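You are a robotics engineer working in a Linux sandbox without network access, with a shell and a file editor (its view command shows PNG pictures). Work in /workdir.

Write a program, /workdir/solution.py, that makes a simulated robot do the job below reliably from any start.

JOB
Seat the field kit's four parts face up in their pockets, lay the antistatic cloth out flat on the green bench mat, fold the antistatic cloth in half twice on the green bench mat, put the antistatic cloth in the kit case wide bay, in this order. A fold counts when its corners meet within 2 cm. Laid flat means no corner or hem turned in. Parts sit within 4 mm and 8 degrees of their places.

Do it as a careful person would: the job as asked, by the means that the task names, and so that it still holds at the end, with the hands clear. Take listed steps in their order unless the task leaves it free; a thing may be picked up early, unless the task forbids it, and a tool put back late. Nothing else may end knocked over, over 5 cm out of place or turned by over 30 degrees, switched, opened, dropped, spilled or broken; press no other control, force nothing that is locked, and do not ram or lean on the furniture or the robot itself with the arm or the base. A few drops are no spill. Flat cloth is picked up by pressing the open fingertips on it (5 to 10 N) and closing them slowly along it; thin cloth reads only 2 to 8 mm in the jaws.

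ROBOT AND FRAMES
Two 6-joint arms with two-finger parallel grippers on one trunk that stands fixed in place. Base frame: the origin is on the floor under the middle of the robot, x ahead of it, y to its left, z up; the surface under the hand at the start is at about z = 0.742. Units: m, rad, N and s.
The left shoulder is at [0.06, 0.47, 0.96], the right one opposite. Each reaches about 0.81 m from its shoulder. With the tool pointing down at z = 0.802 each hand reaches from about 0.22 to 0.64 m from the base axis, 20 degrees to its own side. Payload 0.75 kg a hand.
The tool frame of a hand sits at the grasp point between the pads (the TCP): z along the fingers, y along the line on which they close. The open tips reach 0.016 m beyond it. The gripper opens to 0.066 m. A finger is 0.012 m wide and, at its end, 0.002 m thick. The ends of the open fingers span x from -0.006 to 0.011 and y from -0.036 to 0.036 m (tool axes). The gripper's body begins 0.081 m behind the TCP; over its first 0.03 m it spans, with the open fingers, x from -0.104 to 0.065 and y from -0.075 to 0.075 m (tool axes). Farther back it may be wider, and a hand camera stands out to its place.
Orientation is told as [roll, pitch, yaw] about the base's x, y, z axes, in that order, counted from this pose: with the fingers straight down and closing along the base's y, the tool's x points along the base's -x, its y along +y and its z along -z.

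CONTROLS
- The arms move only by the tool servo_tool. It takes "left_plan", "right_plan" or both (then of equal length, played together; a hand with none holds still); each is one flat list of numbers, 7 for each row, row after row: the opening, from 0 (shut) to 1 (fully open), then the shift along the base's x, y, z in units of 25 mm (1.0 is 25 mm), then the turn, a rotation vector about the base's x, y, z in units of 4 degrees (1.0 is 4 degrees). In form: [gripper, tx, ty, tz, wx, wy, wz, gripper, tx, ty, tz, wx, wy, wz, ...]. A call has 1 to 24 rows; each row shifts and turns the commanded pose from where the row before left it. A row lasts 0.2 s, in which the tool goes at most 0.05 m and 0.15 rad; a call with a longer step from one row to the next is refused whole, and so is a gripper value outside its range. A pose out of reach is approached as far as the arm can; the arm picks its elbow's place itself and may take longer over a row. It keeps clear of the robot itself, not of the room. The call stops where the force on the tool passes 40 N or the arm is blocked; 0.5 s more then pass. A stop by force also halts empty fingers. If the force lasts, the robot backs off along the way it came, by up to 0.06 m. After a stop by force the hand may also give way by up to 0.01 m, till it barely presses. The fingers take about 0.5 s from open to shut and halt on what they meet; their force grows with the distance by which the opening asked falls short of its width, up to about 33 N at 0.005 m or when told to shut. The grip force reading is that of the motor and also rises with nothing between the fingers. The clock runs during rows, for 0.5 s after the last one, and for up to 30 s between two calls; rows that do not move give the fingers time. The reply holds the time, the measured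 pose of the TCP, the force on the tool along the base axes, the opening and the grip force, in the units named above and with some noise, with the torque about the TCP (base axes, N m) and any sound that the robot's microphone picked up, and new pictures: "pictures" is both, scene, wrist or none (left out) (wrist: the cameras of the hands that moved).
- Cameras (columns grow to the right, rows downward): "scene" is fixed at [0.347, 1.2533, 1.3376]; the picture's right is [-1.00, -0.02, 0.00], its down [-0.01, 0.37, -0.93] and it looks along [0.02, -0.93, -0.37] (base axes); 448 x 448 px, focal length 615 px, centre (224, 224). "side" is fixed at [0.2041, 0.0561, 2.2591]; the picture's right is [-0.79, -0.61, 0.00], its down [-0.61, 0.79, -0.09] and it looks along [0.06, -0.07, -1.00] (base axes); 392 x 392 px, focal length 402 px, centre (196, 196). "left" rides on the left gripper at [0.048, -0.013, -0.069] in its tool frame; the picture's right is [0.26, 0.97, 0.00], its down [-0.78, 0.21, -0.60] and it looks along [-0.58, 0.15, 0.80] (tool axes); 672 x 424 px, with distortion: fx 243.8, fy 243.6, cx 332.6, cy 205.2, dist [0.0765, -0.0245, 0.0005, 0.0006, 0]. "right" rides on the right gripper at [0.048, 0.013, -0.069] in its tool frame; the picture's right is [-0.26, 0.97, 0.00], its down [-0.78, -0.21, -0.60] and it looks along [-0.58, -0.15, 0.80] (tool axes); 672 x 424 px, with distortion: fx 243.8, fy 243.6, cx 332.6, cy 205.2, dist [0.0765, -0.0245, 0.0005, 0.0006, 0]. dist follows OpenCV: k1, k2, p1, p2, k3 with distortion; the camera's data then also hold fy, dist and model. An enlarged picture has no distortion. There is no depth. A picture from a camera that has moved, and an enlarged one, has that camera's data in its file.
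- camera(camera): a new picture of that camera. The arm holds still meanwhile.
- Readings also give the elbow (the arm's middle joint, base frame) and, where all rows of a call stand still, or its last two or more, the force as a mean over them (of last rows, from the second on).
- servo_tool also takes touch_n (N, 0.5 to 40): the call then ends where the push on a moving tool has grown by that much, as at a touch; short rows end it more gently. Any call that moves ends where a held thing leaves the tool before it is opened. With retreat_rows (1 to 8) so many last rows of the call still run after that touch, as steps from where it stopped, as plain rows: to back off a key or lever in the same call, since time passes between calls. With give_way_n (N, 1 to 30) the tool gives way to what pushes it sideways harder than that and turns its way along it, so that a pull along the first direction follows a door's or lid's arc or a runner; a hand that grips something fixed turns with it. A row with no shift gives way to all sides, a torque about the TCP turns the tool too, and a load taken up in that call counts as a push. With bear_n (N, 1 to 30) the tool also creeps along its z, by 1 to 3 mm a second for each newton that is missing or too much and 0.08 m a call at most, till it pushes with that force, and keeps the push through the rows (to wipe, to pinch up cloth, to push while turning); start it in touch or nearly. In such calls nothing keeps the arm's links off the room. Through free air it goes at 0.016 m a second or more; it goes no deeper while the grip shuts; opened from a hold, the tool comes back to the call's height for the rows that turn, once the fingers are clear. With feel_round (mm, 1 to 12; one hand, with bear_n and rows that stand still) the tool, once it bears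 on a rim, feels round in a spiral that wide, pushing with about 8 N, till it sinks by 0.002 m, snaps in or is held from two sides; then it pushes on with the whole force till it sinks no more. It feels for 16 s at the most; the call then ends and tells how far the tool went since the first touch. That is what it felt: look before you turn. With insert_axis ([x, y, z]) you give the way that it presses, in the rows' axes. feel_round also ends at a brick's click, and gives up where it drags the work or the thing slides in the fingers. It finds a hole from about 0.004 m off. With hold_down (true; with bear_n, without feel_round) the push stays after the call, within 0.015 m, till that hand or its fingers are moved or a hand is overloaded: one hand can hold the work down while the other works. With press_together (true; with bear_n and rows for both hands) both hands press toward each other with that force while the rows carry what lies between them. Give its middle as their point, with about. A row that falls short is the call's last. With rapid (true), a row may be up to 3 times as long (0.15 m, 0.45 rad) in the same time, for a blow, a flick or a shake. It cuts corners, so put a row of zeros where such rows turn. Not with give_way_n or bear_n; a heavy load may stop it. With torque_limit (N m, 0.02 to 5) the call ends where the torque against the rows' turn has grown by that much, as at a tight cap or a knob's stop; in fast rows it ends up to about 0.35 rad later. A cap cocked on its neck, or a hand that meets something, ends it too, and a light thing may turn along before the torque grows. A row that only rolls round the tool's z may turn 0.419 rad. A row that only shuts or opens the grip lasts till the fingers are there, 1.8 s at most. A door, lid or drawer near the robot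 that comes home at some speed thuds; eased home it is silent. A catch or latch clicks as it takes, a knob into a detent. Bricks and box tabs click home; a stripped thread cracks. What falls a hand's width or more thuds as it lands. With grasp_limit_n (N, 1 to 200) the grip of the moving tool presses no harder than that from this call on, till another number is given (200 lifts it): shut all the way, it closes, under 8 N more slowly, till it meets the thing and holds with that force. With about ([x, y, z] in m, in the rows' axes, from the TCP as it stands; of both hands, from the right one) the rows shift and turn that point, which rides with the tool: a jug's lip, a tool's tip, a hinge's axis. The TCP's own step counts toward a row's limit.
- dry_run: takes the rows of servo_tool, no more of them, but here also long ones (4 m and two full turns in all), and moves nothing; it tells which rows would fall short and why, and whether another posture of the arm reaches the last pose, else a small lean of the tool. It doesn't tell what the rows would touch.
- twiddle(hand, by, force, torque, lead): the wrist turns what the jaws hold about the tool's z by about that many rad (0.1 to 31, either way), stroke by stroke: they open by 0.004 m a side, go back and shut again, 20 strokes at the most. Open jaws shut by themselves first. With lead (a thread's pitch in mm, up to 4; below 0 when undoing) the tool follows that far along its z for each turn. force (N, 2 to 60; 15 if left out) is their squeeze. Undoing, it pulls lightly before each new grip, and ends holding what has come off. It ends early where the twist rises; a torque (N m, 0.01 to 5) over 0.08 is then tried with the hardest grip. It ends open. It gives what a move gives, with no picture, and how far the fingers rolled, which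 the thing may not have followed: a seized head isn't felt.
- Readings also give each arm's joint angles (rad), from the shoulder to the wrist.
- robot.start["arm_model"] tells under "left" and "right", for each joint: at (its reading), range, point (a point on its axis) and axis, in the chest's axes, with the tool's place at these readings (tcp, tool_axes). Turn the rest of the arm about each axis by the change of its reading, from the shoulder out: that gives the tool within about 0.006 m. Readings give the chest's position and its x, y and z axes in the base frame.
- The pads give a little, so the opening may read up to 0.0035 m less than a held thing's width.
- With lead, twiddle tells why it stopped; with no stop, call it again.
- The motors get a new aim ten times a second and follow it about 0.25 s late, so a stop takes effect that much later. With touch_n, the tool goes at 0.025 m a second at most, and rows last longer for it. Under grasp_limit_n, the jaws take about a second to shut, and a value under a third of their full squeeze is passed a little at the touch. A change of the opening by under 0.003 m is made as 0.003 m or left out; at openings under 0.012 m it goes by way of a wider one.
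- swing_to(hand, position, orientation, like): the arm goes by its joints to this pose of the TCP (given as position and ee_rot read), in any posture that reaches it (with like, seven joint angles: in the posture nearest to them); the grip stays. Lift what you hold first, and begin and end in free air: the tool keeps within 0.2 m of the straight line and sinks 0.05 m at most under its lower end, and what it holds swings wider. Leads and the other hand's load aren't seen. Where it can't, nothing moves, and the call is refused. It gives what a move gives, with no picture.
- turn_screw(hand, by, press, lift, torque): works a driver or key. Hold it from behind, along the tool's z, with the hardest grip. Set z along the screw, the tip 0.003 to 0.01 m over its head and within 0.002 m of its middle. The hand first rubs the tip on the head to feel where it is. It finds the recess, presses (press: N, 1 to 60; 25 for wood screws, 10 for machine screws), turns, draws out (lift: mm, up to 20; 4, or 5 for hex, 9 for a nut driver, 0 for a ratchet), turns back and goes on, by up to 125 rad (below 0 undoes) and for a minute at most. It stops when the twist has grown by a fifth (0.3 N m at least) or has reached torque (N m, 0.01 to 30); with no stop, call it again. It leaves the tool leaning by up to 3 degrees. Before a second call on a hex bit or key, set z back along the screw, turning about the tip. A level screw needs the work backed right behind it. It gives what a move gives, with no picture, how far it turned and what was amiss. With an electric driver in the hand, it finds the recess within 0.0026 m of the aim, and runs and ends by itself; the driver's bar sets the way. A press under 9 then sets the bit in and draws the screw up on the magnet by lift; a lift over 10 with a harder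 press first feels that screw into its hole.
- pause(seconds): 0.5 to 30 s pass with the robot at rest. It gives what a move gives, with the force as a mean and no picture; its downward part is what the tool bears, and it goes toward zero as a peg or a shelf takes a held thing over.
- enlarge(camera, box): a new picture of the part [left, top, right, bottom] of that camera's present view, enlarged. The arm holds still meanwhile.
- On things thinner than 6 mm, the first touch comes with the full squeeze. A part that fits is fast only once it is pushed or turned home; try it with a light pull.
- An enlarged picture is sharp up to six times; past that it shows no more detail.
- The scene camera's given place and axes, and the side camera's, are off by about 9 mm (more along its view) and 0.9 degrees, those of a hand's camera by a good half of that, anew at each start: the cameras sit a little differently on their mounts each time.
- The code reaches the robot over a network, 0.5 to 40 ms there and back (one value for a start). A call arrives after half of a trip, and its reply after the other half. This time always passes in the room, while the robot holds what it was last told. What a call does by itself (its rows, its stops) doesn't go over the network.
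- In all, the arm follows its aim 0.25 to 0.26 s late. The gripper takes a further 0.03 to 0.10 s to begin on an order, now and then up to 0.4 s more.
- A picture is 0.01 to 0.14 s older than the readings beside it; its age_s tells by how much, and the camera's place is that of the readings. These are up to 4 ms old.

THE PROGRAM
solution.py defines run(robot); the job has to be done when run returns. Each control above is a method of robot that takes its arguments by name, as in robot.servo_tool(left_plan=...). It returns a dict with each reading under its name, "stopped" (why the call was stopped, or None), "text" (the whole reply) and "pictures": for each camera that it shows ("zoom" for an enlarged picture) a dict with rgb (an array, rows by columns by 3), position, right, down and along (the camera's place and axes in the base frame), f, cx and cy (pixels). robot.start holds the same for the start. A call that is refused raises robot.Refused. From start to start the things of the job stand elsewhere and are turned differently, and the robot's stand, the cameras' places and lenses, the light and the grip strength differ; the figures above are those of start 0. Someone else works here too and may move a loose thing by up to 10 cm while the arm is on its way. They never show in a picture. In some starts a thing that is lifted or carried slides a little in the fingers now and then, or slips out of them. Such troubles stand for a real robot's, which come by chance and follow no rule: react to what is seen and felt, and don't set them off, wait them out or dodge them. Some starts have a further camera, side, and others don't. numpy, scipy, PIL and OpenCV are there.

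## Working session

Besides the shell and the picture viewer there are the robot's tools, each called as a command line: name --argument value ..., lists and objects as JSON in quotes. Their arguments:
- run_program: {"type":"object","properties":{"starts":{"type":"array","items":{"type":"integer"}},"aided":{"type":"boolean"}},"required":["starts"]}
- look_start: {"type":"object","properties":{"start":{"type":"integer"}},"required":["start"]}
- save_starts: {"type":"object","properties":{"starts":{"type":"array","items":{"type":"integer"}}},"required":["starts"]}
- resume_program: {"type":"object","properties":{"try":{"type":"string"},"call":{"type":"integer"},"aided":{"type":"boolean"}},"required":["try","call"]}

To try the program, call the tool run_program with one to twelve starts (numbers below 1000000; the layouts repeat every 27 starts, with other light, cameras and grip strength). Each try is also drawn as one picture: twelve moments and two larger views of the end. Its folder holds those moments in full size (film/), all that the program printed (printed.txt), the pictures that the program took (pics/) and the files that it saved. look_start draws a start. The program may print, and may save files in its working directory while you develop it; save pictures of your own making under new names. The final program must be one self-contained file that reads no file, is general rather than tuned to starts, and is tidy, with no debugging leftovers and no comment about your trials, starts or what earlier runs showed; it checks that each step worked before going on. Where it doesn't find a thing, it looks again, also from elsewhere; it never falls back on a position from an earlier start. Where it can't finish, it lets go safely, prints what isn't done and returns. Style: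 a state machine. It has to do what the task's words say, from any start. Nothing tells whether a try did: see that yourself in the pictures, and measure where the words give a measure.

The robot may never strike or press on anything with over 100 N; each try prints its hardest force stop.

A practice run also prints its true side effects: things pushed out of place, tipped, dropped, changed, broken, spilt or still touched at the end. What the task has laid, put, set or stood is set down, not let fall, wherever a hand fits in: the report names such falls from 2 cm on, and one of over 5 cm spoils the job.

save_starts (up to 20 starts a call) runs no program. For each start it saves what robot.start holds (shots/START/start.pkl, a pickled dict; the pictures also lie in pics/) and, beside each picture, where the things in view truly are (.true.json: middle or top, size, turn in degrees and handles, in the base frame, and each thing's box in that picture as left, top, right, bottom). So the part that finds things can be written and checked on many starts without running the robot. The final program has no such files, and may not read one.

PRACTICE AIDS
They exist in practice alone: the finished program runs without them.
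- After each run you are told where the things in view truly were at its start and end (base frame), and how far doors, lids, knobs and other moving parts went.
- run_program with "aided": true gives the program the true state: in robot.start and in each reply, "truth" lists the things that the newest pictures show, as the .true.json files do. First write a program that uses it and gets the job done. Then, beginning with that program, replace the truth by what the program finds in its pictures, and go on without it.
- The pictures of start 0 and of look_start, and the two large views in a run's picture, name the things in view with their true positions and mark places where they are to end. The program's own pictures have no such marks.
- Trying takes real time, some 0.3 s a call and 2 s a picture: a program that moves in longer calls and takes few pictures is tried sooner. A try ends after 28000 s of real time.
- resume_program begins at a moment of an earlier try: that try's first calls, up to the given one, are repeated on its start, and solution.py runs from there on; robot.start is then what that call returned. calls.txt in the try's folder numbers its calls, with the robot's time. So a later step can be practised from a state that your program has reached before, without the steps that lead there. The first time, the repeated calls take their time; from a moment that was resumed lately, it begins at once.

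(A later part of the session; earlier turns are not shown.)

```bash
cd /workdir; cat src/45_cloth.py src/50_pinch.py
```

```text
# ---------------------------------------------------------------- seeing the cloth

CLOTH_SIDE = 0.345


def cloth_mask(rgb):
    red, blue, bright = tints(rgb)
    return (red > 0.2) & (blue > -0.07) & (blue > 0.3 * red - 0.25) & (bright > 35)


def bench_mask(rgb):
    red, blue, bright = tints(rgb)
    return mat_mask(rgb) | ((abs(red - 0.13) < 0.15) & (blue < -0.1) & (bright > 60))


def chart_cloth(views, mat):
    """Where the views show cloth and where bare bench; the steepest view of a place counts most."""
    chart = Chart((mat.near - 0.1, mat.right - 0.38), (mat.far + 0.08, mat.left + 0.3), mat.level + 0.002, 0.0015)
    cloth = bench = total = 0
    shown_rgb = 0  # dev
    for view in views:
        rgb, shown = chart.draw(view)
        sight = chart.points - view.position
        weight = shrink(shown & (rgb.max(-1) > 38), 3) * (sight[..., 2] / np.linalg.norm(sight, axis=-1)) ** 12
        cloth, bench, total = cloth + weight * cloth_mask(rgb), bench + weight * bench_mask(rgb), total + weight
        shown_rgb = shown_rgb + weight[..., None] * rgb  # dev
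    charted(chart, shown_rgb / (total[..., None] + 1e-20), mat)  # dev
    return chart, grow(shrink(grow(cloth > total / 2, 2), 3), 1), bench > total / 2


class Tip:
    """A corner of an outline."""

    def __init__(self, index, point, inward, angle):
        self.index, self.point, self.inward, self.angle = index, point, inward, angle
        self.square = 1.3 < angle < 1.92


class Outline:
    """The cloth's outline on the bench, anticlockwise in even steps."""

    STEP = 0.003

    def __init__(self, points):
        points = gaussian_filter1d(points, 1.2, axis=0, mode="wrap")
        self.area = cross(points, np.roll(points, -1, 0)).sum() / 2
        points, self.area = points[::int(np.sign(self.area))], abs(self.area)
        points = np.vstack([points, points[:1]])
        way = np.r_[0, np.cumsum(np.linalg.norm(np.diff(points, axis=0), axis=1))]
        self.points = np.stack([np.interp(np.arange(0, way[-1], self.STEP), way, axis) for axis in points.T], 1)
        self.centre = self.points.mean(0)
        self.cover = self.area / CLOTH_SIDE ** 2
        self.length = np.linalg.norm(self.points[:, None] - self.points, axis=-1).max()
        back, ahead = (np.roll(self.points, shift, 0) - self.points for shift in (13, -13))
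        angles = np.arctan2(cross(ahead, back), (back * ahead).sum(1)) % (2 * np.pi)
        self.tips = []
        for i in np.argsort(angles):
            if self.tips and angles[i] > 2.5:
                break
            if all(distance(self.points[i], tip.point) > 0.03 for tip in self.tips):
                self.tips.append(Tip(i, self.points[i], unit(unit(back[i]) + unit(ahead[i])), angles[i]))

    def point(self, index):
        return self.points[index % len(self.points)]

    def edge(self, index):
        """The outline's point at this index and the way into the cloth from there."""
        return self.point(index + np.arange(-1, 2)).mean(0), left_of(unit(self.point(index + 6) - self.point(index - 6)))

    def edge_near(self, point):
        return self.edge(np.argmin(np.linalg.norm(self.points - point, axis=1)))

    def bow(self, first, last):
        piece = self.point(np.arange(min(first, last), max(first, last) + 1))
        return abs(cross(piece - piece[0], unit(piece[-1] - piece[0]))).max()

    def straight_from(self, tip, sense):
        """The index where the straight edge that leaves this corner ends, and the corner there, if any."""
        steps = 8
        while steps < 135 and self.bow(tip.index, tip.index + sense * steps) < 0.005 + 0.04 * steps * self.STEP:
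            steps += 1
        ahead = {(sense * (other.index - tip.index)) % len(self.points): other for other in self.tips}
        ends = [count for count in ahead if max(steps - 14, 0) < count <= steps + 2]
        if ends:
            return tip.index + sense * max(ends), ahead[max(ends)]
        return tip.index + sense * max(steps - 8, 6), None

    def corners(self):
        """The corners of the four-sided figure that fits: near left, near right, far right, far left."""
        box = cv2.boxPoints(cv2.minAreaRect(self.points.astype(np.float32))).astype(float)
        box = box[np.argsort([heading(corner - box.mean(0)) for corner in box])]
        lines = []
        for start, end in zip(box, np.roll(box, -1, 0)):
            along = (self.points - start) @ (end - start) / distance(start, end) ** 2
            side = self.points[(along > 0.1) & (along < 0.9) & (cross(unit(end - start), self.points - start) < 0.05)]
            side = side if len(side) > 5 else np.array([start, end])
            lines.append((side.mean(0), np.linalg.svd(side - side.mean(0))[2][0]))
        found = np.array([p + u * cross(q - p, v) / cross(u, v) for (p, u), (q, v) in zip(np.roll(lines, 1, 0), lines)])
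        return np.roll(found, -np.argmax(found @ [-1, 1]), 0)


def overhead(arm, target, tilt, height=1.35):
    """A pose from which the hand's camera looks down on the target."""
    bearing = arm.bearing(target)
    radius = np.clip(distance(target, arm.kin.shoulder) - 0.10, 0.2, 0.405 if arm.side < 0 else 0.355)
    return hanging_from(at(arm.kin.shoulder[:2] + radius * direction(bearing), height), tool_axes(bearing, tilt), arm)


def see_cloth(rig, mat, guess):
    """The cloth's outline; looks again from elsewhere while it isn't seen whole from above."""
    left, right = rig.arms
    left.opening = right.opening = FULL_OPENING
    rig.travel({left: overhead(left, mat.centre + [-0.05, 0.05], 0.15), right: overhead(right, guess, -0.15)})
    views = [rig.look(left)]
    for elsewhere in (mat.centre + [0, -0.35], mat.centre, mat.centre + [0.1, 0.15], None):
        for tilt in (-0.15, 0.25):
            rig.travel({right: overhead(right, guess, tilt)})
            views.append(rig.look(right))
        chart, cloth, _ = chart_cloth(views, mat)
        patches = blobs(cloth, 3000)
        shape = Outline(chart.places(outline(patches[0]))) if patches else None
        if shape and (elsewhere is None or distance(shape.centre, guess) < 0.15):
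            seen(rig, shape)  # dev
            return shape
        guess = shape.centre if shape else elsewhere
    raise Trouble("the cloth isn't to be seen")


# ---------------------------------------------------------------- taking up cloth

GRIPPER_BODY = np.array([[x, y * side, -0.097] for x, y in ((-0.104, 0.04), (0.0, 0.075), (0.065, 0.05)) for side in (1, -1)])
LEAST_HAND_GAP = 0.012
EMPTY_JAWS = 0.0012
PRESS_ON_CLOTH = 5


def leaned(axes, towards, angle):
    """The tool with its body leaning towards a level direction."""
    return turn(np.cross(UP, at(unit(towards), 0)) * angle) @ axes


def body_height(tip, axes):
    return tip[2] + (GRIPPER_BODY @ axes.T)[:, 2].min()


def within_reach(arm, tip, yaw, floor, leans=()):
    """The pose nearest to the wanted one that the arm reaches with the gripper's body above the floor."""
    bearing = arm.bearing(tip)
    outwards = direction(bearing)
    changes = sorted(itertools.product(np.arange(-0.6, 1.5, 0.05), (0, 0.3, 0.6, 1.0)), key=lambda c: abs(c[0]) + c[1])
    for shortfall in np.arange(0, 0.4, 0.01):
        for tilt, untwist in changes:
            axes = tool_axes(bearing + np.clip(yaw - bearing, untwist - 2.9, 2.9 - untwist))
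            for towards, angle in (*leans, (-outwards, tilt)):
                axes = leaned(axes, towards, angle)
            point = tip - at(outwards, 0) * shortfall
            rise = max(0, floor + 0.008 - body_height(point, axes))
            if rise < 0.012 + shortfall and arm.reaches(point + rise * UP, axes):
                return point + rise * UP, axes
    raise Trouble("the %s hand can't get there" % arm.name)


def shifted(arm, shift):
    """The tool's pose moved by the shift, leaning back or falling short as its reach demands."""
    tip, axes = arm.pose()
    outwards = direction(arm.bearing(tip))
    for shortfall, tilt in itertools.product(np.arange(0, 0.1, 0.01), np.arange(0, 0.3, 0.05)):
        pose = tip + shift - at(outwards, 0) * shortfall, leaned(axes, -outwards, tilt)
        if arm.reaches(*pose):
            return pose
    return tip + shift, axes


class Pinch:
    """Cloth is taken at an edge: the inner finger lands a bite inside it and the outer one a margin outside.

    With a margin the outer finger sweeps the edge up, with all its layers, while the inner one stays put.
    Without one both fingers stand on the cloth and gather its top layer.
    """

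    def __init__(self, edge, inward, bite, margin=0.006):
        self.edge, self.inward, self.bite, self.margin = edge, unit(inward), bite, margin
        self.scoops = margin > 0
        self.opening = self.yaw = self.closing = self.pose = self.held = self.depth = None

    def plan(self, arm, level, lean=0.0):
        """Finds a pose with both fingertips on the level and room to press. Tells whether there is one."""
        bearing = arm.bearing(self.edge)
        off_line = wrap(bearing - heading(self.inward) - np.pi / 2, np.pi)
        choices = itertools.product(np.arange(0, min(0.7, abs(off_line)) + 0.01, 0.1),
                                    np.arange(lean, 0.76, 0.05))
        for twist, tilt in sorted(choices, key=lambda choice: 2 * choice[0] + choice[1]):
            self.yaw = bearing - off_line + twist * np.sign(off_line)
            self.closing = direction(heading(self.inward) + twist * np.sign(off_line))
            margin = self.margin + 0.005 * np.tan(twist) * self.scoops
            self.opening = self.bite + margin
            tip, axes = at(self.edge + self.closing * (self.bite - margin) / 2, level), tool_axes(self.yaw, tilt)
            if (all(arm.reaches(tip + axes[:, 2] * depth, axes) for depth in (0.02, -0.05))
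                    and arm.joints_for(tip, axes)[2] > 0.62 and body_height(tip, axes) > level + 0.006):
                self.pose = (tip + 0.006 * UP,
                             leaned(axes, -self.closing, self.roll(0)))
                return True
        return False

    def roll(self, share):
        """The lean that keeps the outer finger on the mat when this share of the opening is closed."""
        return self.scoops * min((X.thick - X.sink * share) / (self.opening * (1 - share) + 0.002), X.maxroll)

    def slide(self):
        return at(self.closing, 0) * self.opening / 2 * self.scoops


def plan_pinches(rig, pinches, level):
    """Plans the pinches so that the two grippers stay apart. Tells whether that works."""
    for lean in np.arange(0, 0.72, 0.05):
        if not all(pinch.plan(arm, level, lean) for arm, pinch in pinches.items()):
            return False
        poses = [[(pinches[arm].pose[0] + shift, pinches[arm].pose[1]) for shift in (0.03 * UP, pinches[arm].slide())]
                 if arm in pinches else [arm.pose()] for arm in rig.arms]
        if min(hand_gap(*pair) for pair in itertools.product(*poses)) > LEAST_HAND_GAP:
            return True
    return False


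def close_on_cloth(rig, pinches, force):
    """Presses the open fingers down, then in turns slides each tool as its pinch asks and shuts it a little."""
    rig.grip({arm: arm.opening for arm in pinches}, 7, bear_n=force)
    start = {arm: arm.pose()[0] for arm in pinches}
    led = {arm: np.zeros(3) for arm in pinches}
    count = int(np.ceil(max(pinch.opening for pinch in pinches.values()) / X.step))

    def slid(arm):
        return (arm.pose()[0] - start[arm]) * [1, 1, 0]
    for step in range(count - 1):
        for attempt in range(X.attempts):
            rows = {}
            for arm, pinch in pinches.items():
                way = at(pinch.closing, 0)
                behind = pinch.slide() * (step + 1) / (count - 0.5) - slid(arm)
                lead = np.clip(behind @ way, 0, 0.006) * way + X.across * (behind - (behind @ way) * way)
                if attempt and np.linalg.norm(lead) < 0.002:
                    continue
                lead += way * X.lead * pinch.scoops * (step == 0) + 1e-4 * UP
                led[arm] += lead
                spin = np.cross(way, UP) * (pinch.roll((step + 0.5) / count) - pinch.roll(max(step - 0.5, 0) / count)) * (not attempt)
                rows[arm] = [(arm.opening, (lead - np.cross(spin, pinch.pose[1] @ arm.TIP)) / 2, spin / 2)] * 2
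            if rows and rig.shift(rows, bear_n=force):
                led = {arm: slid(arm) for arm in pinches}
                rig.grip({arm: arm.opening for arm in pinches}, 4, bear_n=force)
        rig.shift({arm: [(pinch.opening * (1 - (step + 1) / count) * (step < count - 2), np.zeros(3))]
                   for arm, pinch in pinches.items()}, **X.pics)
    for arm, pinch in pinches.items():
        pinch.held = arm.pose()[0][:2]
        pinch.depth = pinch.bite + (start[arm] - pinch.pose[0])[:2] @ pinch.closing
        log('slid', arm.name, pinch.depth - pinch.bite, slid(arm)[:2] @ pinch.closing, pinch.opening / 2, 'across', cross(pinch.closing, slid(arm)), led[arm][:2])
    rig.shift({arm: [(0, at(0.6 * (slid(arm) - led[arm]), 0.008))] + [(0, 3e-5 * UP)] * 2 for arm in pinches})


def take_up(rig, level, choices, lift=0.035):
    """Tries each arm's pinches in turn till all hold cloth. Returns the pinches that hold, or None."""
    waiting, held = {arm: list(pinches) for arm, pinches in choices.items()}, {}
    heights = 0.09, 0.025
    while waiting and all(waiting.values()):
        pinches = {arm: rest.pop(0) for arm, rest in waiting.items()}
        if not plan_pinches(rig, pinches, level):
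            log('no pose')
            break

        def above(height):
            return {arm: (pinch.pose[0] + height * UP, pinch.pose[1]) for arm, pinch in pinches.items()}
        for arm, pinch in pinches.items():
            arm.opening, arm.yaw = pinch.opening, pinch.yaw
            draw([(pinch.pose[0][:2], arm.yaw, pinch.opening)])
        if rig.move({arm: [above(height)[arm] for height in heights] for arm in pinches}, 0.2):
            break
        heights = 0.025,
        rig.settle(above(0.018), 0.002, 2)
        rig.move({arm: [pose] for arm, pose in above(0).items()}, 0.06)
        rig.settle(above(0), 0.0015, 4)
        close_on_cloth(rig, pinches, X.force)
        rig.move({arm: [(at(pinch.held, level + lift), pinch.pose[1])] for arm, pinch in pinches.items()}, 0.06)
        for arm, pinch in pinches.items():
            log('P', arm.name, 'scoop' if pinch.scoops else 'ridge', pinch.bite, 'tilt %.2f' % np.arccos(-pinch.pose[1][2, 2]), arm.gap, 'OK' if arm.gap > EMPTY_JAWS else 'fail')
            if arm.gap > EMPTY_JAWS:
                held[arm] = pinch
                del waiting[arm]
    if waiting:
        let_go(rig, list(choices))
        return None
    return held


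def let_go(rig, arms, away=(0.0, 0.0), opening=0.028):
    """Opens the fingers while drawing the outer one away from the cloth's edge, and lifts the hands."""
    for arm in arms:
        arm.opening = opening
    rig.move({arm: [shifted(arm, at(away, 0) * 0.012)] for arm in arms}, 0.03)
    rig.grip({arm: opening for arm in arms})
    rig.move({arm: [shifted(arm, at(away, 0) * 0.012 + 0.02 * UP), shifted(arm, at(away, 0) * 0.012 + 0.07 * UP)]
              for arm in arms}, 0.12)


class Pair:
    """Both hands with cloth between them, moved as one. Its angle is that of the line from right to left."""

    def __init__(self, rig, level, held):
        self.rig, self.level = rig, level
        left, right = (held[arm].held for arm in rig.arms)
        self.centre, self.span = (left + right) / 2, distance(left, right)
        self.angle = np.pi / 2 + wrap(heading(left - right) - np.pi / 2)
        self.twists = {arm: arm.yaw - self.angle for arm in rig.arms}

    def poses(self, centre, height, angle, pitch=(0.0, 0.0), splay=(0.0, 0.0)):
        """Pitch leans the tools' bodies to the left of the line; splay leans them apart, more so where needed."""
        along = direction(angle)
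        for more in np.arange(0, 1.0, 0.1):
            poses = {arm: within_reach(arm, at(centre + along * arm.side * self.span / 2, self.level + height),
                                       angle + self.twists[arm], self.level,
                                       [(along * arm.side, own_splay + more), (left_of(along), own_pitch)])
                     for arm, own_pitch, own_splay in zip(self.rig.arms, pitch, splay)}
            if hand_gap(*poses.values()) > LEAST_HAND_GAP:
                return poses
        raise Trouble("the hands have no room side by side")

    def carry(self, stations, speed):
        poses = [self.poses(*station) for station in stations]
        stop = self.rig.move({arm: [pose[arm] for pose in poses] for arm in self.rig.arms}, speed)
        if stop:
            raise Trouble("carrying the cloth: " + stop)
        if min(arm.gap for arm in self.rig.arms) < EMPTY_JAWS:
            raise Trouble("the cloth slipped out of a hand")

    def arrive(self, *station):
        poses = self.poses(*station)
        self.rig.move({arm: [pose] for arm, pose in poses.items()}, 0.05)
        self.rig.settle(poses, 0.0015, 4)


def put_cloth_down(rig, mat):
    """Whatever cloth the hands still hold is brought over the mat, lowered and let go."""
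    holding = [arm for arm in rig.arms if arm.opening == 0 and arm.gap > EMPTY_JAWS]
    empty = [arm for arm in rig.arms if arm not in holding]
    for arm in empty:
        arm.opening = FULL_OPENING
        rig.move({arm: [shifted(arm, 0.06 * UP)]})
        rig.move({arm: [parked(arm)]})
    if holding:
        tips = np.array([arm.pose()[0] for arm in holding])
        middle = tips.mean(0)
        over = at(np.clip(middle[:2], mat.centre - [0.1, 0.1], mat.centre + [0.0, 0.05]), middle[2]) - middle
        for shift in (over, (mat.level + 0.025 - tips[:, 2].min()) * UP):
            rig.move({arm: [shifted(arm, shift)] for arm in holding}, 0.1)
        let_go(rig, holding)
```

```bash
cd /workdir; cat src/60_flatten.py src/70_fold.py g5m.py src/dev_draw.py src/dev_log.py
```

```text
# ---------------------------------------------------------------- laying the cloth flat

def tip_pinches(tip, bite=0.028):
    return [Pinch(tip.point, tip.inward, bite), Pinch(tip.point, tip.inward, bite + 0.014)]


def top_layer_pinches(tip):
    return [Pinch(tip.point, tip.inward, 0.04 + inset, -inset) for inset in (0.004, 0.012, 0.02)]


def edge_pinches(shape, index, bites=(0.02, 0.028, 0.038)):
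    return [Pinch(*shape.edge(index), bite) for bite in bites]


def assign_hands(rig, mat, one, other):
    """Which hand takes which list of pinches, or None if neither way works."""
    for left, right in sorted([(one, other), (other, one)], key=lambda pair: pair[1][0].edge[1] - pair[0][0].edge[1]):
        if (abs(wrap(heading(left[0].edge - right[0].edge) - np.pi / 2)) < 1.7
                and plan_pinches(rig, {rig.left: left[0], rig.right: right[0]}, mat.level)):
            return {rig.left: left, rig.right: right}
    return None


def hem_holds(rig, mat, shape, luck):
    """Two-handed holds on the straight edges that leave a square corner, the most promising first."""
    holds = []
    for tip, sense in itertools.product([tip for tip in shape.tips if tip.square], (1, -1)):
        last, end = shape.straight_from(tip, sense)
        length, bow = distance(tip.point, shape.point(last)), shape.bow(tip.index, last)
        if not 0.23 < length < 0.37:
            continue
        whole = bool(end and end.square and length > 0.31)
        inset = sense * (8 if whole else 10)
        hands = assign_hands(rig, mat, edge_pinches(shape, tip.index + inset),
                             tip_pinches(end) if end and end.angle < 1.3 else edge_pinches(shape, last - inset))
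        if hands:
            skew = abs(wrap(heading(tip.point - shape.point(last)) - np.pi / 2, np.pi))
            holds.append((min(length, 0.335) + 0.04 * whole - bow - 0.04 * skew + luck.normal(0, 0.005), hands, whole and skew < 0.5))
    return [hold[1:] for hold in sorted(holds, key=lambda hold: -hold[0])]


def diagonal_hold(rig, mat, shape):
    """For cloth drawn out long: its leading end, and a hem a little way from the trailing corner."""
    if shape.length < 0.37 or len(shape.tips) < 2:
        return None
    ends = max(itertools.combinations(shape.tips, 2), key=lambda pair: distance(pair[0].point, pair[1].point))
    trailing, leading = sorted(ends, key=lambda tip: tip.point[1])
    if not 1.0 < trailing.angle < 2.0:
        return None
    steps = max((shape.straight_from(trailing, sense)[0] - trailing.index for sense in (1, -1)), key=abs)
    index = trailing.index + np.sign(steps) * int(np.clip(abs(steps) - 3, 16, 40))
    return assign_hands(rig, mat, tip_pinches(leading), edge_pinches(shape, index))


def draw_out(rig, mat, shape, luck):
    """Lifts the cloth by one corner and draws it out over the mat, so that another corner trails."""
    arm = rig.right
    drawn = shape.centre[1] > mat.right
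    tips = sorted(shape.tips, key=lambda tip: tip.angle - 6 * distance(tip.point, shape.centre)
                  + 8 * tip.point[1] * drawn + luck.normal(0, 0.25))
    tips += [Tip(index, *shape.edge(index), np.pi) for index in luck.integers(len(shape.points), size=12)]
    tip = next((tip for tip in tips if tip.point[1] > mat.right - 0.24 and tip_pinches(tip)[0].plan(arm, mat.level)), None)
    if tip is None:
        raise Trouble("the cloth is out of reach")
    if not take_up(rig, mat.level, {arm: tip_pinches(tip) + top_layer_pinches(tip)[1:2]}):
        return shape.centre
    start, first_yaw = arm.pose()[0][:2], arm.yaw
    yaw = 0.5 + wrap(first_yaw + np.pi / 2 - heading(tip.inward) - 0.5, np.pi)
    top, end = mat.centre + [-0.09, -0.36], mat.centre + [-0.09, 0.18]

    def through(stations):
        return {arm: [within_reach(arm, at(point, mat.level + height), turned, mat.level) for point, height, turned in stations]}
    stop = rig.move(through([(start, 0.15, first_yaw), ((start + top) / 2, 0.33, (first_yaw + yaw) / 2), (top, 0.46, yaw)]), 0.2)
    stop = stop or rig.grip({arm: 0}, 3) or rig.move(through(
        [(top + (end - top) * 0.87 * share, 0.45 - 0.41 * share, yaw) for share in (0.25, 0.5, 0.75, 1)] + [(end, 0.012, yaw)]), 0.15)
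    if stop:
        raise Trouble("drawing the cloth out: " + stop)
    let_go(rig, [arm], (0, 1))
    return mat.centre + [-0.09, -0.05]


def hang(pair, centre, height):
    """Lifts the cloth clear of the bench and brings it square to the robot above the given point."""
    pair.carry([(pair.centre + (centre - pair.centre) * share, min(level, height), pair.angle + (np.pi / 2 - pair.angle) * share)
                for share, level in ((0.05, 0.13), (0.3, 0.25), (0.65, height), (1, height))], 0.17)
    pair.rig.grip({arm: 0 for arm in pair.rig.arms}, 3)


def lay_out(rig, mat, hands, depth, backwards=False):
    """Hangs the cloth from both hands and lays it down, drawing it smooth. Tells whether it was taken up."""
    held = take_up(rig, mat.level, hands)
    if not held:
        return False
    pair = Pair(rig, mat.level, held)
    y = mat.left - 0.025 - max(CLOTH_SIDE, pair.span + 0.02) / 2
    first, last = (mat.near + depth + 0.07, mat.near + 0.045) if backwards else (mat.near - 0.005, mat.near + depth + 0.015)
    hang(pair, np.array([first, y]), depth + 0.05)
    stations = [(0, depth + 0.01), (0.3, depth * 0.73)]
    stations += [(0.6, depth * 0.38), (0.88, 0.04), (1, 0.012)] if backwards else [(0.6, depth * 0.48), (0.88, 0.08), (1, 0.04)]
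    pair.carry([(np.array([first + (last - first) * share, y]), height, np.pi / 2) for share, height in stations], 0.12)
    let_go(rig, rig.arms, (np.sign(last - first), 0))
    return True


def lies_flat(shape, mat):
    corners = shape.corners()
    sides = np.linalg.norm(corners - np.roll(corners, 1, 0), axis=1)
    missing = max(np.linalg.norm(shape.points - corner, axis=1).min() for corner in corners)
    overhang = (abs(mat.to_local(corners)) - MAT_HALF).max()
    log('flat?', shape.cover, sides, missing, overhang)
    return shape.cover > 0.96 and sides.min() > CLOTH_SIDE - 0.014 and missing < 0.013 and overhang < 0.004


class Spreader:
    """Chooses and does the next move that opens the cloth further."""

    def __init__(self, rig, mat):
        self.rig, self.mat, self.luck = rig, mat, np.random.default_rng(0)
        self.best, self.idle, self.backwards, self.slanted = 0.0, 0, False, False

    def step(self, shape):
        """Returns where the cloth should lie afterwards."""
        rig, mat = self.rig, self.mat
        self.idle = 0 if shape.cover > min(self.best + 0.04, 0.8) else self.idle + 1
        self.best = max(self.best, shape.cover)
        holds = hem_holds(rig, mat, shape, self.luck) if shape.cover > 0.38 else []
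        diagonal = None if holds or (self.slanted and shape.cover < 0.42) else diagonal_hold(rig, mat, shape)
        self.slanted = bool(diagonal)
        if self.idle > 3 or not (holds or diagonal):
            self.best, self.idle = (0.0, 0) if self.idle > 3 else (self.best, self.idle)
            tag('drag')  # dev
            return draw_out(rig, mat, shape, self.luck)
        hands, clean = holds[0] if holds else (diagonal, False)
        self.backwards = clean and shape.cover > 0.88 and not self.backwards
        tag('back' if self.backwards else 'hem' if holds else 'kite')  # dev
        laid = lay_out(rig, mat, hands, CLOTH_SIDE - 0.02 if holds else 0.28, self.backwards)
        return mat.centre + [-0.05, 0] if laid else shape.centre


# ---------------------------------------------------------------- folding

def free_end(rig, mat, guess, width):
    """The cloth's end that lies on the mat, as a frame on the middle of its edge with x into the cloth."""
    chart, cloth, bench = chart_cloth([rig.look(arm) for arm in rig.arms], mat)
    cells = np.vstack([np.zeros((0, 2))] + [outline(patch) for patch in blobs(cloth, 200)])
    normals = outward(cloth, cells)
    bare = sample(bench.astype(float), cells + 4 * normals) > 0.5
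    points, normals = chart.places(cells[bare] + 0.5 * normals[bare]), normals[bare][:, ::-1] @ guess.axes
    along, across = guess.to_local(points).T
    edge = (normals[:, 0] < -0.8) & (abs(along) < 0.07) & (abs(across) < width / 2 + 0.03)
    if edge.sum() < 30:
        raise Trouble("the cloth's free end isn't to be seen")
    sides = ((abs(normals[:, 1]) > 0.8) & (along < np.median(along[edge]) + 0.06)
             & (abs(normals[:, 1] * across - width / 2) < 0.05))

    def errors(x):
        local = Frame(*x[:3]).to_local(points)
        return np.r_[local[edge, 0], abs(local[sides, 1]) - x[3] / 2, 3 * (x[3] - width), 0.05 * guess.to_local(x[:2])[1]]
    fit = least_squares(errors, np.r_[guess.numbers(), width], loss="soft_l1", f_scale=0.002).x
    log('end', fit, guess.numbers(), edge.sum(), (sides & (across > 0)).sum(), (sides & (across < 0)).sum(), K())
    tag('end'); seen(rig, None); draw([(Frame(*fit[:3]).to_base([0, s * fit[3] / 2]), fit[2] + np.pi / 2, 0.02) for s in (1, -1)] + [(fit[:2], fit[2], fit[3])])  # dev
    return Frame(*fit[:3]), fit[3]


def fold_once(rig, mat, shape):
    """Hangs the cloth from its near hem, lays the free half down and brings the hem back onto its end."""
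    left, right = rig.arms
    corners = dict(zip(rig.arms, shape.corners()))
    along = unit(corners[left] - corners[right])
    held = take_up(rig, mat.level, {
        arm: [Pinch(shape.edge_near(corners[arm] - arm.side * X.inset1 * along)[0], -left_of(along), bite)
              for bite in (0.022, 0.028, 0.034)] for arm in rig.arms})
    if not held:
        raise Trouble("the hem can't be taken up")
    pair = Pair(rig, mat.level, held)
    off_middle = (pair.centre - (corners[left] + corners[right]) / 2) @ along
    depth = CLOTH_SIDE - np.mean([pinch.depth for pinch in held.values()])
    place = Frame(mat.near + 0.03, np.clip(-0.14, mat.right + 0.19, mat.left - 0.195), 0)
    body = pair.centre - 0.08 * left_of(along)

    def station(forward, height, splay=(0.0, 0.0), pitch=0.0):
        return place.to_base([forward, 0]), height, np.pi / 2, (pitch, pitch), splay
    pair.carry([((pair.centre + body) / 2, 0.12, pair.angle), (body, 0.25, pair.angle), (body, depth + 0.03, pair.angle),
                station(-0.02, depth + 0.03)], 0.14)
    rig.grip({left: 0, right: 0}, 3)
    pair.carry([station(-0.02, depth + 0.005), station(0.06, depth - 0.035), station(0.195, 0.2, pitch=X.rev / 2), station(0.245, 0.115, pitch=X.rev),
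                station(0.15, 0.125, (-0.1, -0.2))], 0.1)
    end, _ = free_end(rig, mat, place, CLOTH_SIDE - 0.002)
    goals = {arm: end.to_base([held[arm].depth + X.out1, off_middle + arm.side * pair.span / 2]) for arm in rig.arms}
    goal, angle, inward = (goals[left] + goals[right]) / 2, heading(goals[left] - goals[right]), direction(end.yaw)
    pitch = np.full(2, X.pitch1)
    pair.carry([(goal + 0.07 * inward, 0.085, angle, pitch / 2), (goal + 0.015 * inward, 0.035, angle, pitch)], 0.08)
    pair.arrive(goal, 0.014, angle, pitch)
    log('placed', [(a.pose()[0] - at(goals[a], mat.level)) * 1e3 for a in rig.arms], [held[a].depth for a in rig.arms])
    let_go(rig, rig.arms, -inward)
    return end.to_base([CLOTH_SIDE / 4, 0])


def fold_again(rig, mat, shape):
    """Takes the strip's left end, tows the other end within reach of both hands and turns the first over onto it."""
    left, right = rig.arms
    near_left, near_right, far_right, far_left = shape.corners()
    along = unit(far_left - near_left)
    inward = -left_of(along)
    held = {}
    for arm, point in ((left, far_left - 0.02 * along), (right, near_left + X.inset2 * along)):
        taken = take_up(rig, mat.level, {arm: [Pinch(shape.edge_near(point)[0], inward, X.bite2, X.margin2)]}, X.lift2)
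        if not taken:
            raise Trouble("the strip's end can't be taken up")
        held.update(taken)
        if arm is left:
            rig.move({left: [(at(held[left].held, mat.level + X.lift2), leaned(tool_axes(left.yaw), -inward, X.aside))]}, 0.06)
    pair = Pair(rig, mat.level, held)
    inset, depth = (held[right].held - near_left) @ along, CLOTH_SIDE - held[right].depth
    far_end = (near_right + far_right) / 2
    aside = (pair.centre - far_end) @ along
    tow = max(0.0, min(mat.left - 0.185, -0.1) - far_end[1])
    place, apart = Frame(*(far_end - tow * inward), heading(-inward)), (0.0, 0.0)

    def station(forward, height, pitch=(0.55, -0.4)):
        return place.to_base([forward, -aside]), height, pair.angle, pitch
    pair.carry([(pair.centre, 0.06, pair.angle, (0.7, -0.2))], 0.08)
    peek(rig, right, 'R pinched'); peek(rig, left, 'L pinched')  # dev
    pair.carry([station(depth - 0.6 * tow - 0.03, 0.13), station(depth - 0.05, 0.13), station(0.22, 0.14), station(0.15, 0.135)], 0.08)
    end, width = free_end(rig, mat, place, distance(far_right, near_right))
    goals = {right: end.to_base([held[right].depth + X.out2, width / 2 - inset])}
    goals[left] = end.to_base([held[left].depth + X.out2, width / 2 - inset - pair.span])
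    goal, angle, inward = (goals[left] + goals[right]) / 2, heading(goals[left] - goals[right]), direction(end.yaw)
    pitch = np.array(X.pitch2)
    pair.carry([(goal + 0.07 * inward, 0.095, angle, pitch), (goal + 0.015 * inward, 0.045, angle, pitch)], 0.08)
    pair.arrive(goal, 0.02, angle, pitch, apart)
    log('placed', [(a.pose()[0] - at(goals[a], mat.level)) * 1e3 for a in rig.arms], [held[a].depth for a in rig.arms])
    peek(rig, right, 'placed'); scene_zoom(rig, at(goal, mat.level + 0.02), 0.3)  # dev
    for arm in rig.arms:
        let_go(rig, [arm], -inward)
    return end.to_base([CLOTH_SIDE / 4, 0])
def flatten(rig,mat,good=None):
    guess=mat.centre+[-0.03,-0.35]; sp=Spreader(rig,mat)
    for k in range(16):
        sh=see_cloth(rig,mat,guess); W.hist.append(W.title[0]+W.title[-3:])
        try:
            if sh.cover>0.8 and lies_flat(sh,mat): log('FLAT'); return sh
            guess=sp.step(sh)
        except Trouble as e: log('TROUBLE',e); W.hist.append('TROUBLE'); put_cloth_down(rig,mat); guess=mat.centre
def folds(rig,mat,sh):
    guess=fold_once(rig,mat,sh); tag('fold1'); sh=see_cloth(rig,mat,guess); c=sh.corners(); W.hist.append(spread()[:2]); log('FOLD1',spread(),c.round(4).tolist()); scene_zoom(rig,at(c[0],mat.level),0.15)
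    guess=fold_again(rig,mat,sh); tag('fold2'); sh=see_cloth(rig,mat,guess); c=sh.corners(); W.hist.append(spread()); log('FOLD2',spread(),c.round(4).tolist()); zoom(rig,rig.right,sh.centre,0.25); scene_zoom(rig,at(sh.centre,mat.level+0.02),0.3)
def body(rig,mat):
    rng=np.random.default_rng(int(abs(sum(W.robot.start['left_position']))*1e5)); L,R=rig.arms
    sh=flatten(rig,mat)
    if not sh: return
    V=list(itertools.product((0,1.2),range(3))); 
    for i in rng.permutation(6):
        rev,fin=V[i]; inset=float(rng.choice([0.025,0.05])); k0=np.array(K()); near=np.argsort(k0[:,0])[:2]
        c=dict(zip(rig.arms,sh.corners())); u=unit(c[L]-c[R]); v=-left_of(u)
        held=take_up(rig,mat.level,{a:[Pinch(sh.edge_near(c[a]-a.side*inset*u)[0],v,b) for b in(0.024,0.028,0.034)] for a in rig.arms})
        if not held: continue
        P=Pair(rig,mat.level,held); goal=np.mean([p.edge+p.depth*v for p in held.values()],0); pitch,h=[(0,0.012),(0.6,0.014),(0.5,0.03)][fin]; pitch=np.full(2,pitch)
        P.carry([(goal+0.03*v,0.08,P.angle),(goal+0.11*v,0.15,P.angle,(rev*0.8,rev*0.8))],0.12); rig.grip({L:0,R:0},3)
        P.carry([(goal+0.05*v,0.085,P.angle,pitch),(goal+0.015*v,0.04,P.angle,pitch)],0.1); P.arrive(goal+v*0.004*(fin==2),h,P.angle,pitch); let_go(rig,rig.arms,-v)
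        tag('t%d%d'%(rev,fin)); sh=see_cloth(rig,mat,sh.centre); k=np.array(K())
        log('VAR',[rev,fin,inset,k0[near,2].tolist(),k[near,2].tolist(),((k-k0)[near,:2]@v).round().tolist(),sh.cover.round(2).item()])
    folds(rig,mat,sh)
run=guarded(body)


class X: close=0.0004; attempts=2; across=0.9; step=0.006; margin2=0.007; lift2=0.015; aside=0.85; pitch2=(0.55,-0.5); last=2; gain=0.7; lead=0.0025; bear=1; rolling=1; sink=0.001; maxroll=0.3; pics={}; force=6.5; rev=0.7; pitch1=0.6; thick=0.002; inset1=0.025; out1=-0.003; inset2=0.048; bite2=0.02; creep=0.0; out2=0.0
def peek(rig,arm,what): rig.robot.camera(camera=arm.name); log('peek',what,K())
class W: k=0; tag='heap'; robot=None
def log(*a): W.robot.say(*a)
def tag(t): W.tag=t
def K(): return (np.array(W.robot.truth['antistatic cloth']['own_corners'])*1e3-[0,0,742]).round().astype(int).tolist() if 'antistatic cloth' in W.robot.truth else None
def spread():
    if not K(): return None
    k=np.array(K(),float); d=np.linalg.norm(k[:,None]-k,axis=-1); return np.sort(d[np.triu_indices(4,1)]).round().astype(int).tolist()
def charted(chart,rgb,mat): W.ch,W.im,W.mat=chart,np.clip(rgb,0,255).astype(np.uint8),mat
def seen(rig,sh):
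    t=W.robot.truth.get('antistatic cloth'); W.title=W.tag+(' %.2f'%sh.cover if sh else '')
    if t:
        for p in t['own_corners']: cv2.circle(W.im,tuple(W.ch.cells(p).round().astype(int).tolist()),3,(0,0,255),-1)
        W.title+=' %.2f'%t['lies_open']
    if sh: log('SEEN',W.k+1,W.title,K(),[(round(np.degrees(t.angle))) for t in sh.tips])
    W.k+=1; draw()
def draw(marks=()):
    if not hasattr(W,'title'): return
    for p,line,o in marks:
        n=direction(line+np.pi/2)*o/2; cv2.line(W.im,*[tuple(W.ch.cells(q).round().astype(int).tolist()) for q in (p-n,p+n)],(255,255,0),2)
    y0=int(W.ch.cells([0,W.mat.centre[1]-0.5])[0]); im=W.im[20:380,max(y0,0):y0+510][::-1,::-1].copy(); cv2.putText(im,W.title,(5,28),0,1.0,(255,0,0),2)
    cv2.imwrite('m%02d.png'%W.k,im[:,:,::-1])
def zoom(rig,a,p,size):
    v=rig.look(a); px=v.pixels(at(p,0.745)); r=size/2*243/np.linalg.norm(at(p,0.745)-v.position)
    if v.inside(px,5): rig.robot.enlarge(camera=a.name,box=[int(max(px[0]-r*1.58,0)),int(max(px[1]-r,0)),int(min(px[0]+r*1.58,671)),int(min(px[1]+r,423))])
def scene_zoom(rig,p,size):
    pic=rig.robot.start['pictures']['scene']; ax=np.array([pic['right'],pic['down'],pic['along']]); l=ax@(p-np.array(pic['position'])); c=l[:2]/l[2]*pic['f']+[pic['cx'],pic['cy']]; r=size/2*pic['f']/l[2]
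    rig.robot.enlarge(camera='scene',box=[int(max(c[0]-r,0)),int(max(c[1]-r,0)),int(min(c[0]+r,447)),int(min(c[1]+r,447))])
def saved(rig,mat): W.robot.save(dict({a.name:(a.offsets,a.mount,a.gains,a.fingers) for a in rig.arms},mat=None if mat is None else [*mat.numbers(),mat.level]))
def guarded(body,resume=False):
    def run(robot):
        import traceback
        W.robot=robot=Logged(robot); W.hist=[]; W.mat=None; rig=None
        try:
            if resume: rig,mat=resumed(robot)
            else: rig=Rig(robot); mat=survey(rig); log('mat',mat.numbers(),mat.level)
            W.mat=mat; body(rig,mat)
        except Exception as e: log(traceback.format_exc() if not isinstance(e,Trouble) else e); W.hist.append('EXC '+repr(e)[:90])
        print(robot.t,*W.hist); saved(rig,W.mat)
    return run
def rel(part):
    T=W.robot.truth
    if part.name not in T: return None
    t,c=T[part.name],T['kit case']; p=Frame(*c['centre'][:2],np.radians(c['yaw']+180)).to_local(t['centre'])
    return [float(x) for x in [round(1e3*(p[0]-part.pocket[0]),1),round(1e3*(p[1]-part.pocket[1]),1),round(1e3*(p[2]-0.748-part.size[2]/2)),round(float(np.degrees(wrap(np.radians(t['yaw']-c['yaw']),part.period or 1e-9)))),t["tilt"]]]


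import pickle, time
class Logged:
    def __init__(s,robot):
        s.robot=robot; s.start=robot.start; s.Refused=robot.Refused; s.log=[('start',{},robot.start,None)]; s.truth={}; s.f=open('log.txt','w'); s.upd(robot.start); s.t=0; s.t0=time.time()
    def upd(s,r):
        for t in r.get('truth',[]) or []: s.truth[t['name']]=t
    def __getattr__(s,name):
        def f(**kw):
            r=getattr(s.robot,name)(**kw); s.upd(r); s.t=r.get('time',s.t)
            s.log.append((name,kw,r,None))
            if r['stopped'] and 'as much as was asked' not in r['stopped']: s.say('STOP',r['stopped'][:200])
            return r
        return f
    def say(s,*a):
        with np.printoptions(precision=4,suppress=True,linewidth=200): print(len(s.log)-1,'t%.0f'%s.t,*[round(x,4) if isinstance(x,float) else x for x in a],file=s.f,flush=True)
    def save(s,extra=None):
        s.say('real',time.time()-s.t0)
        out=[]
        for n,kw,r,_ in s.log:
            r=dict(r); r['pictures']={c:dict(p,rgb=cv2.imencode('.jpg',p['rgb'],[1,97,cv2.IMWRITE_JPEG_SAMPLING_FACTOR,cv2.IMWRITE_JPEG_SAMPLING_FACTOR_444])[1]) for c,p in (r.get('pictures') or {}).items()}; out.append((n,kw,r))
        pickle.dump((out,extra),open('log.pkl','wb'))
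```

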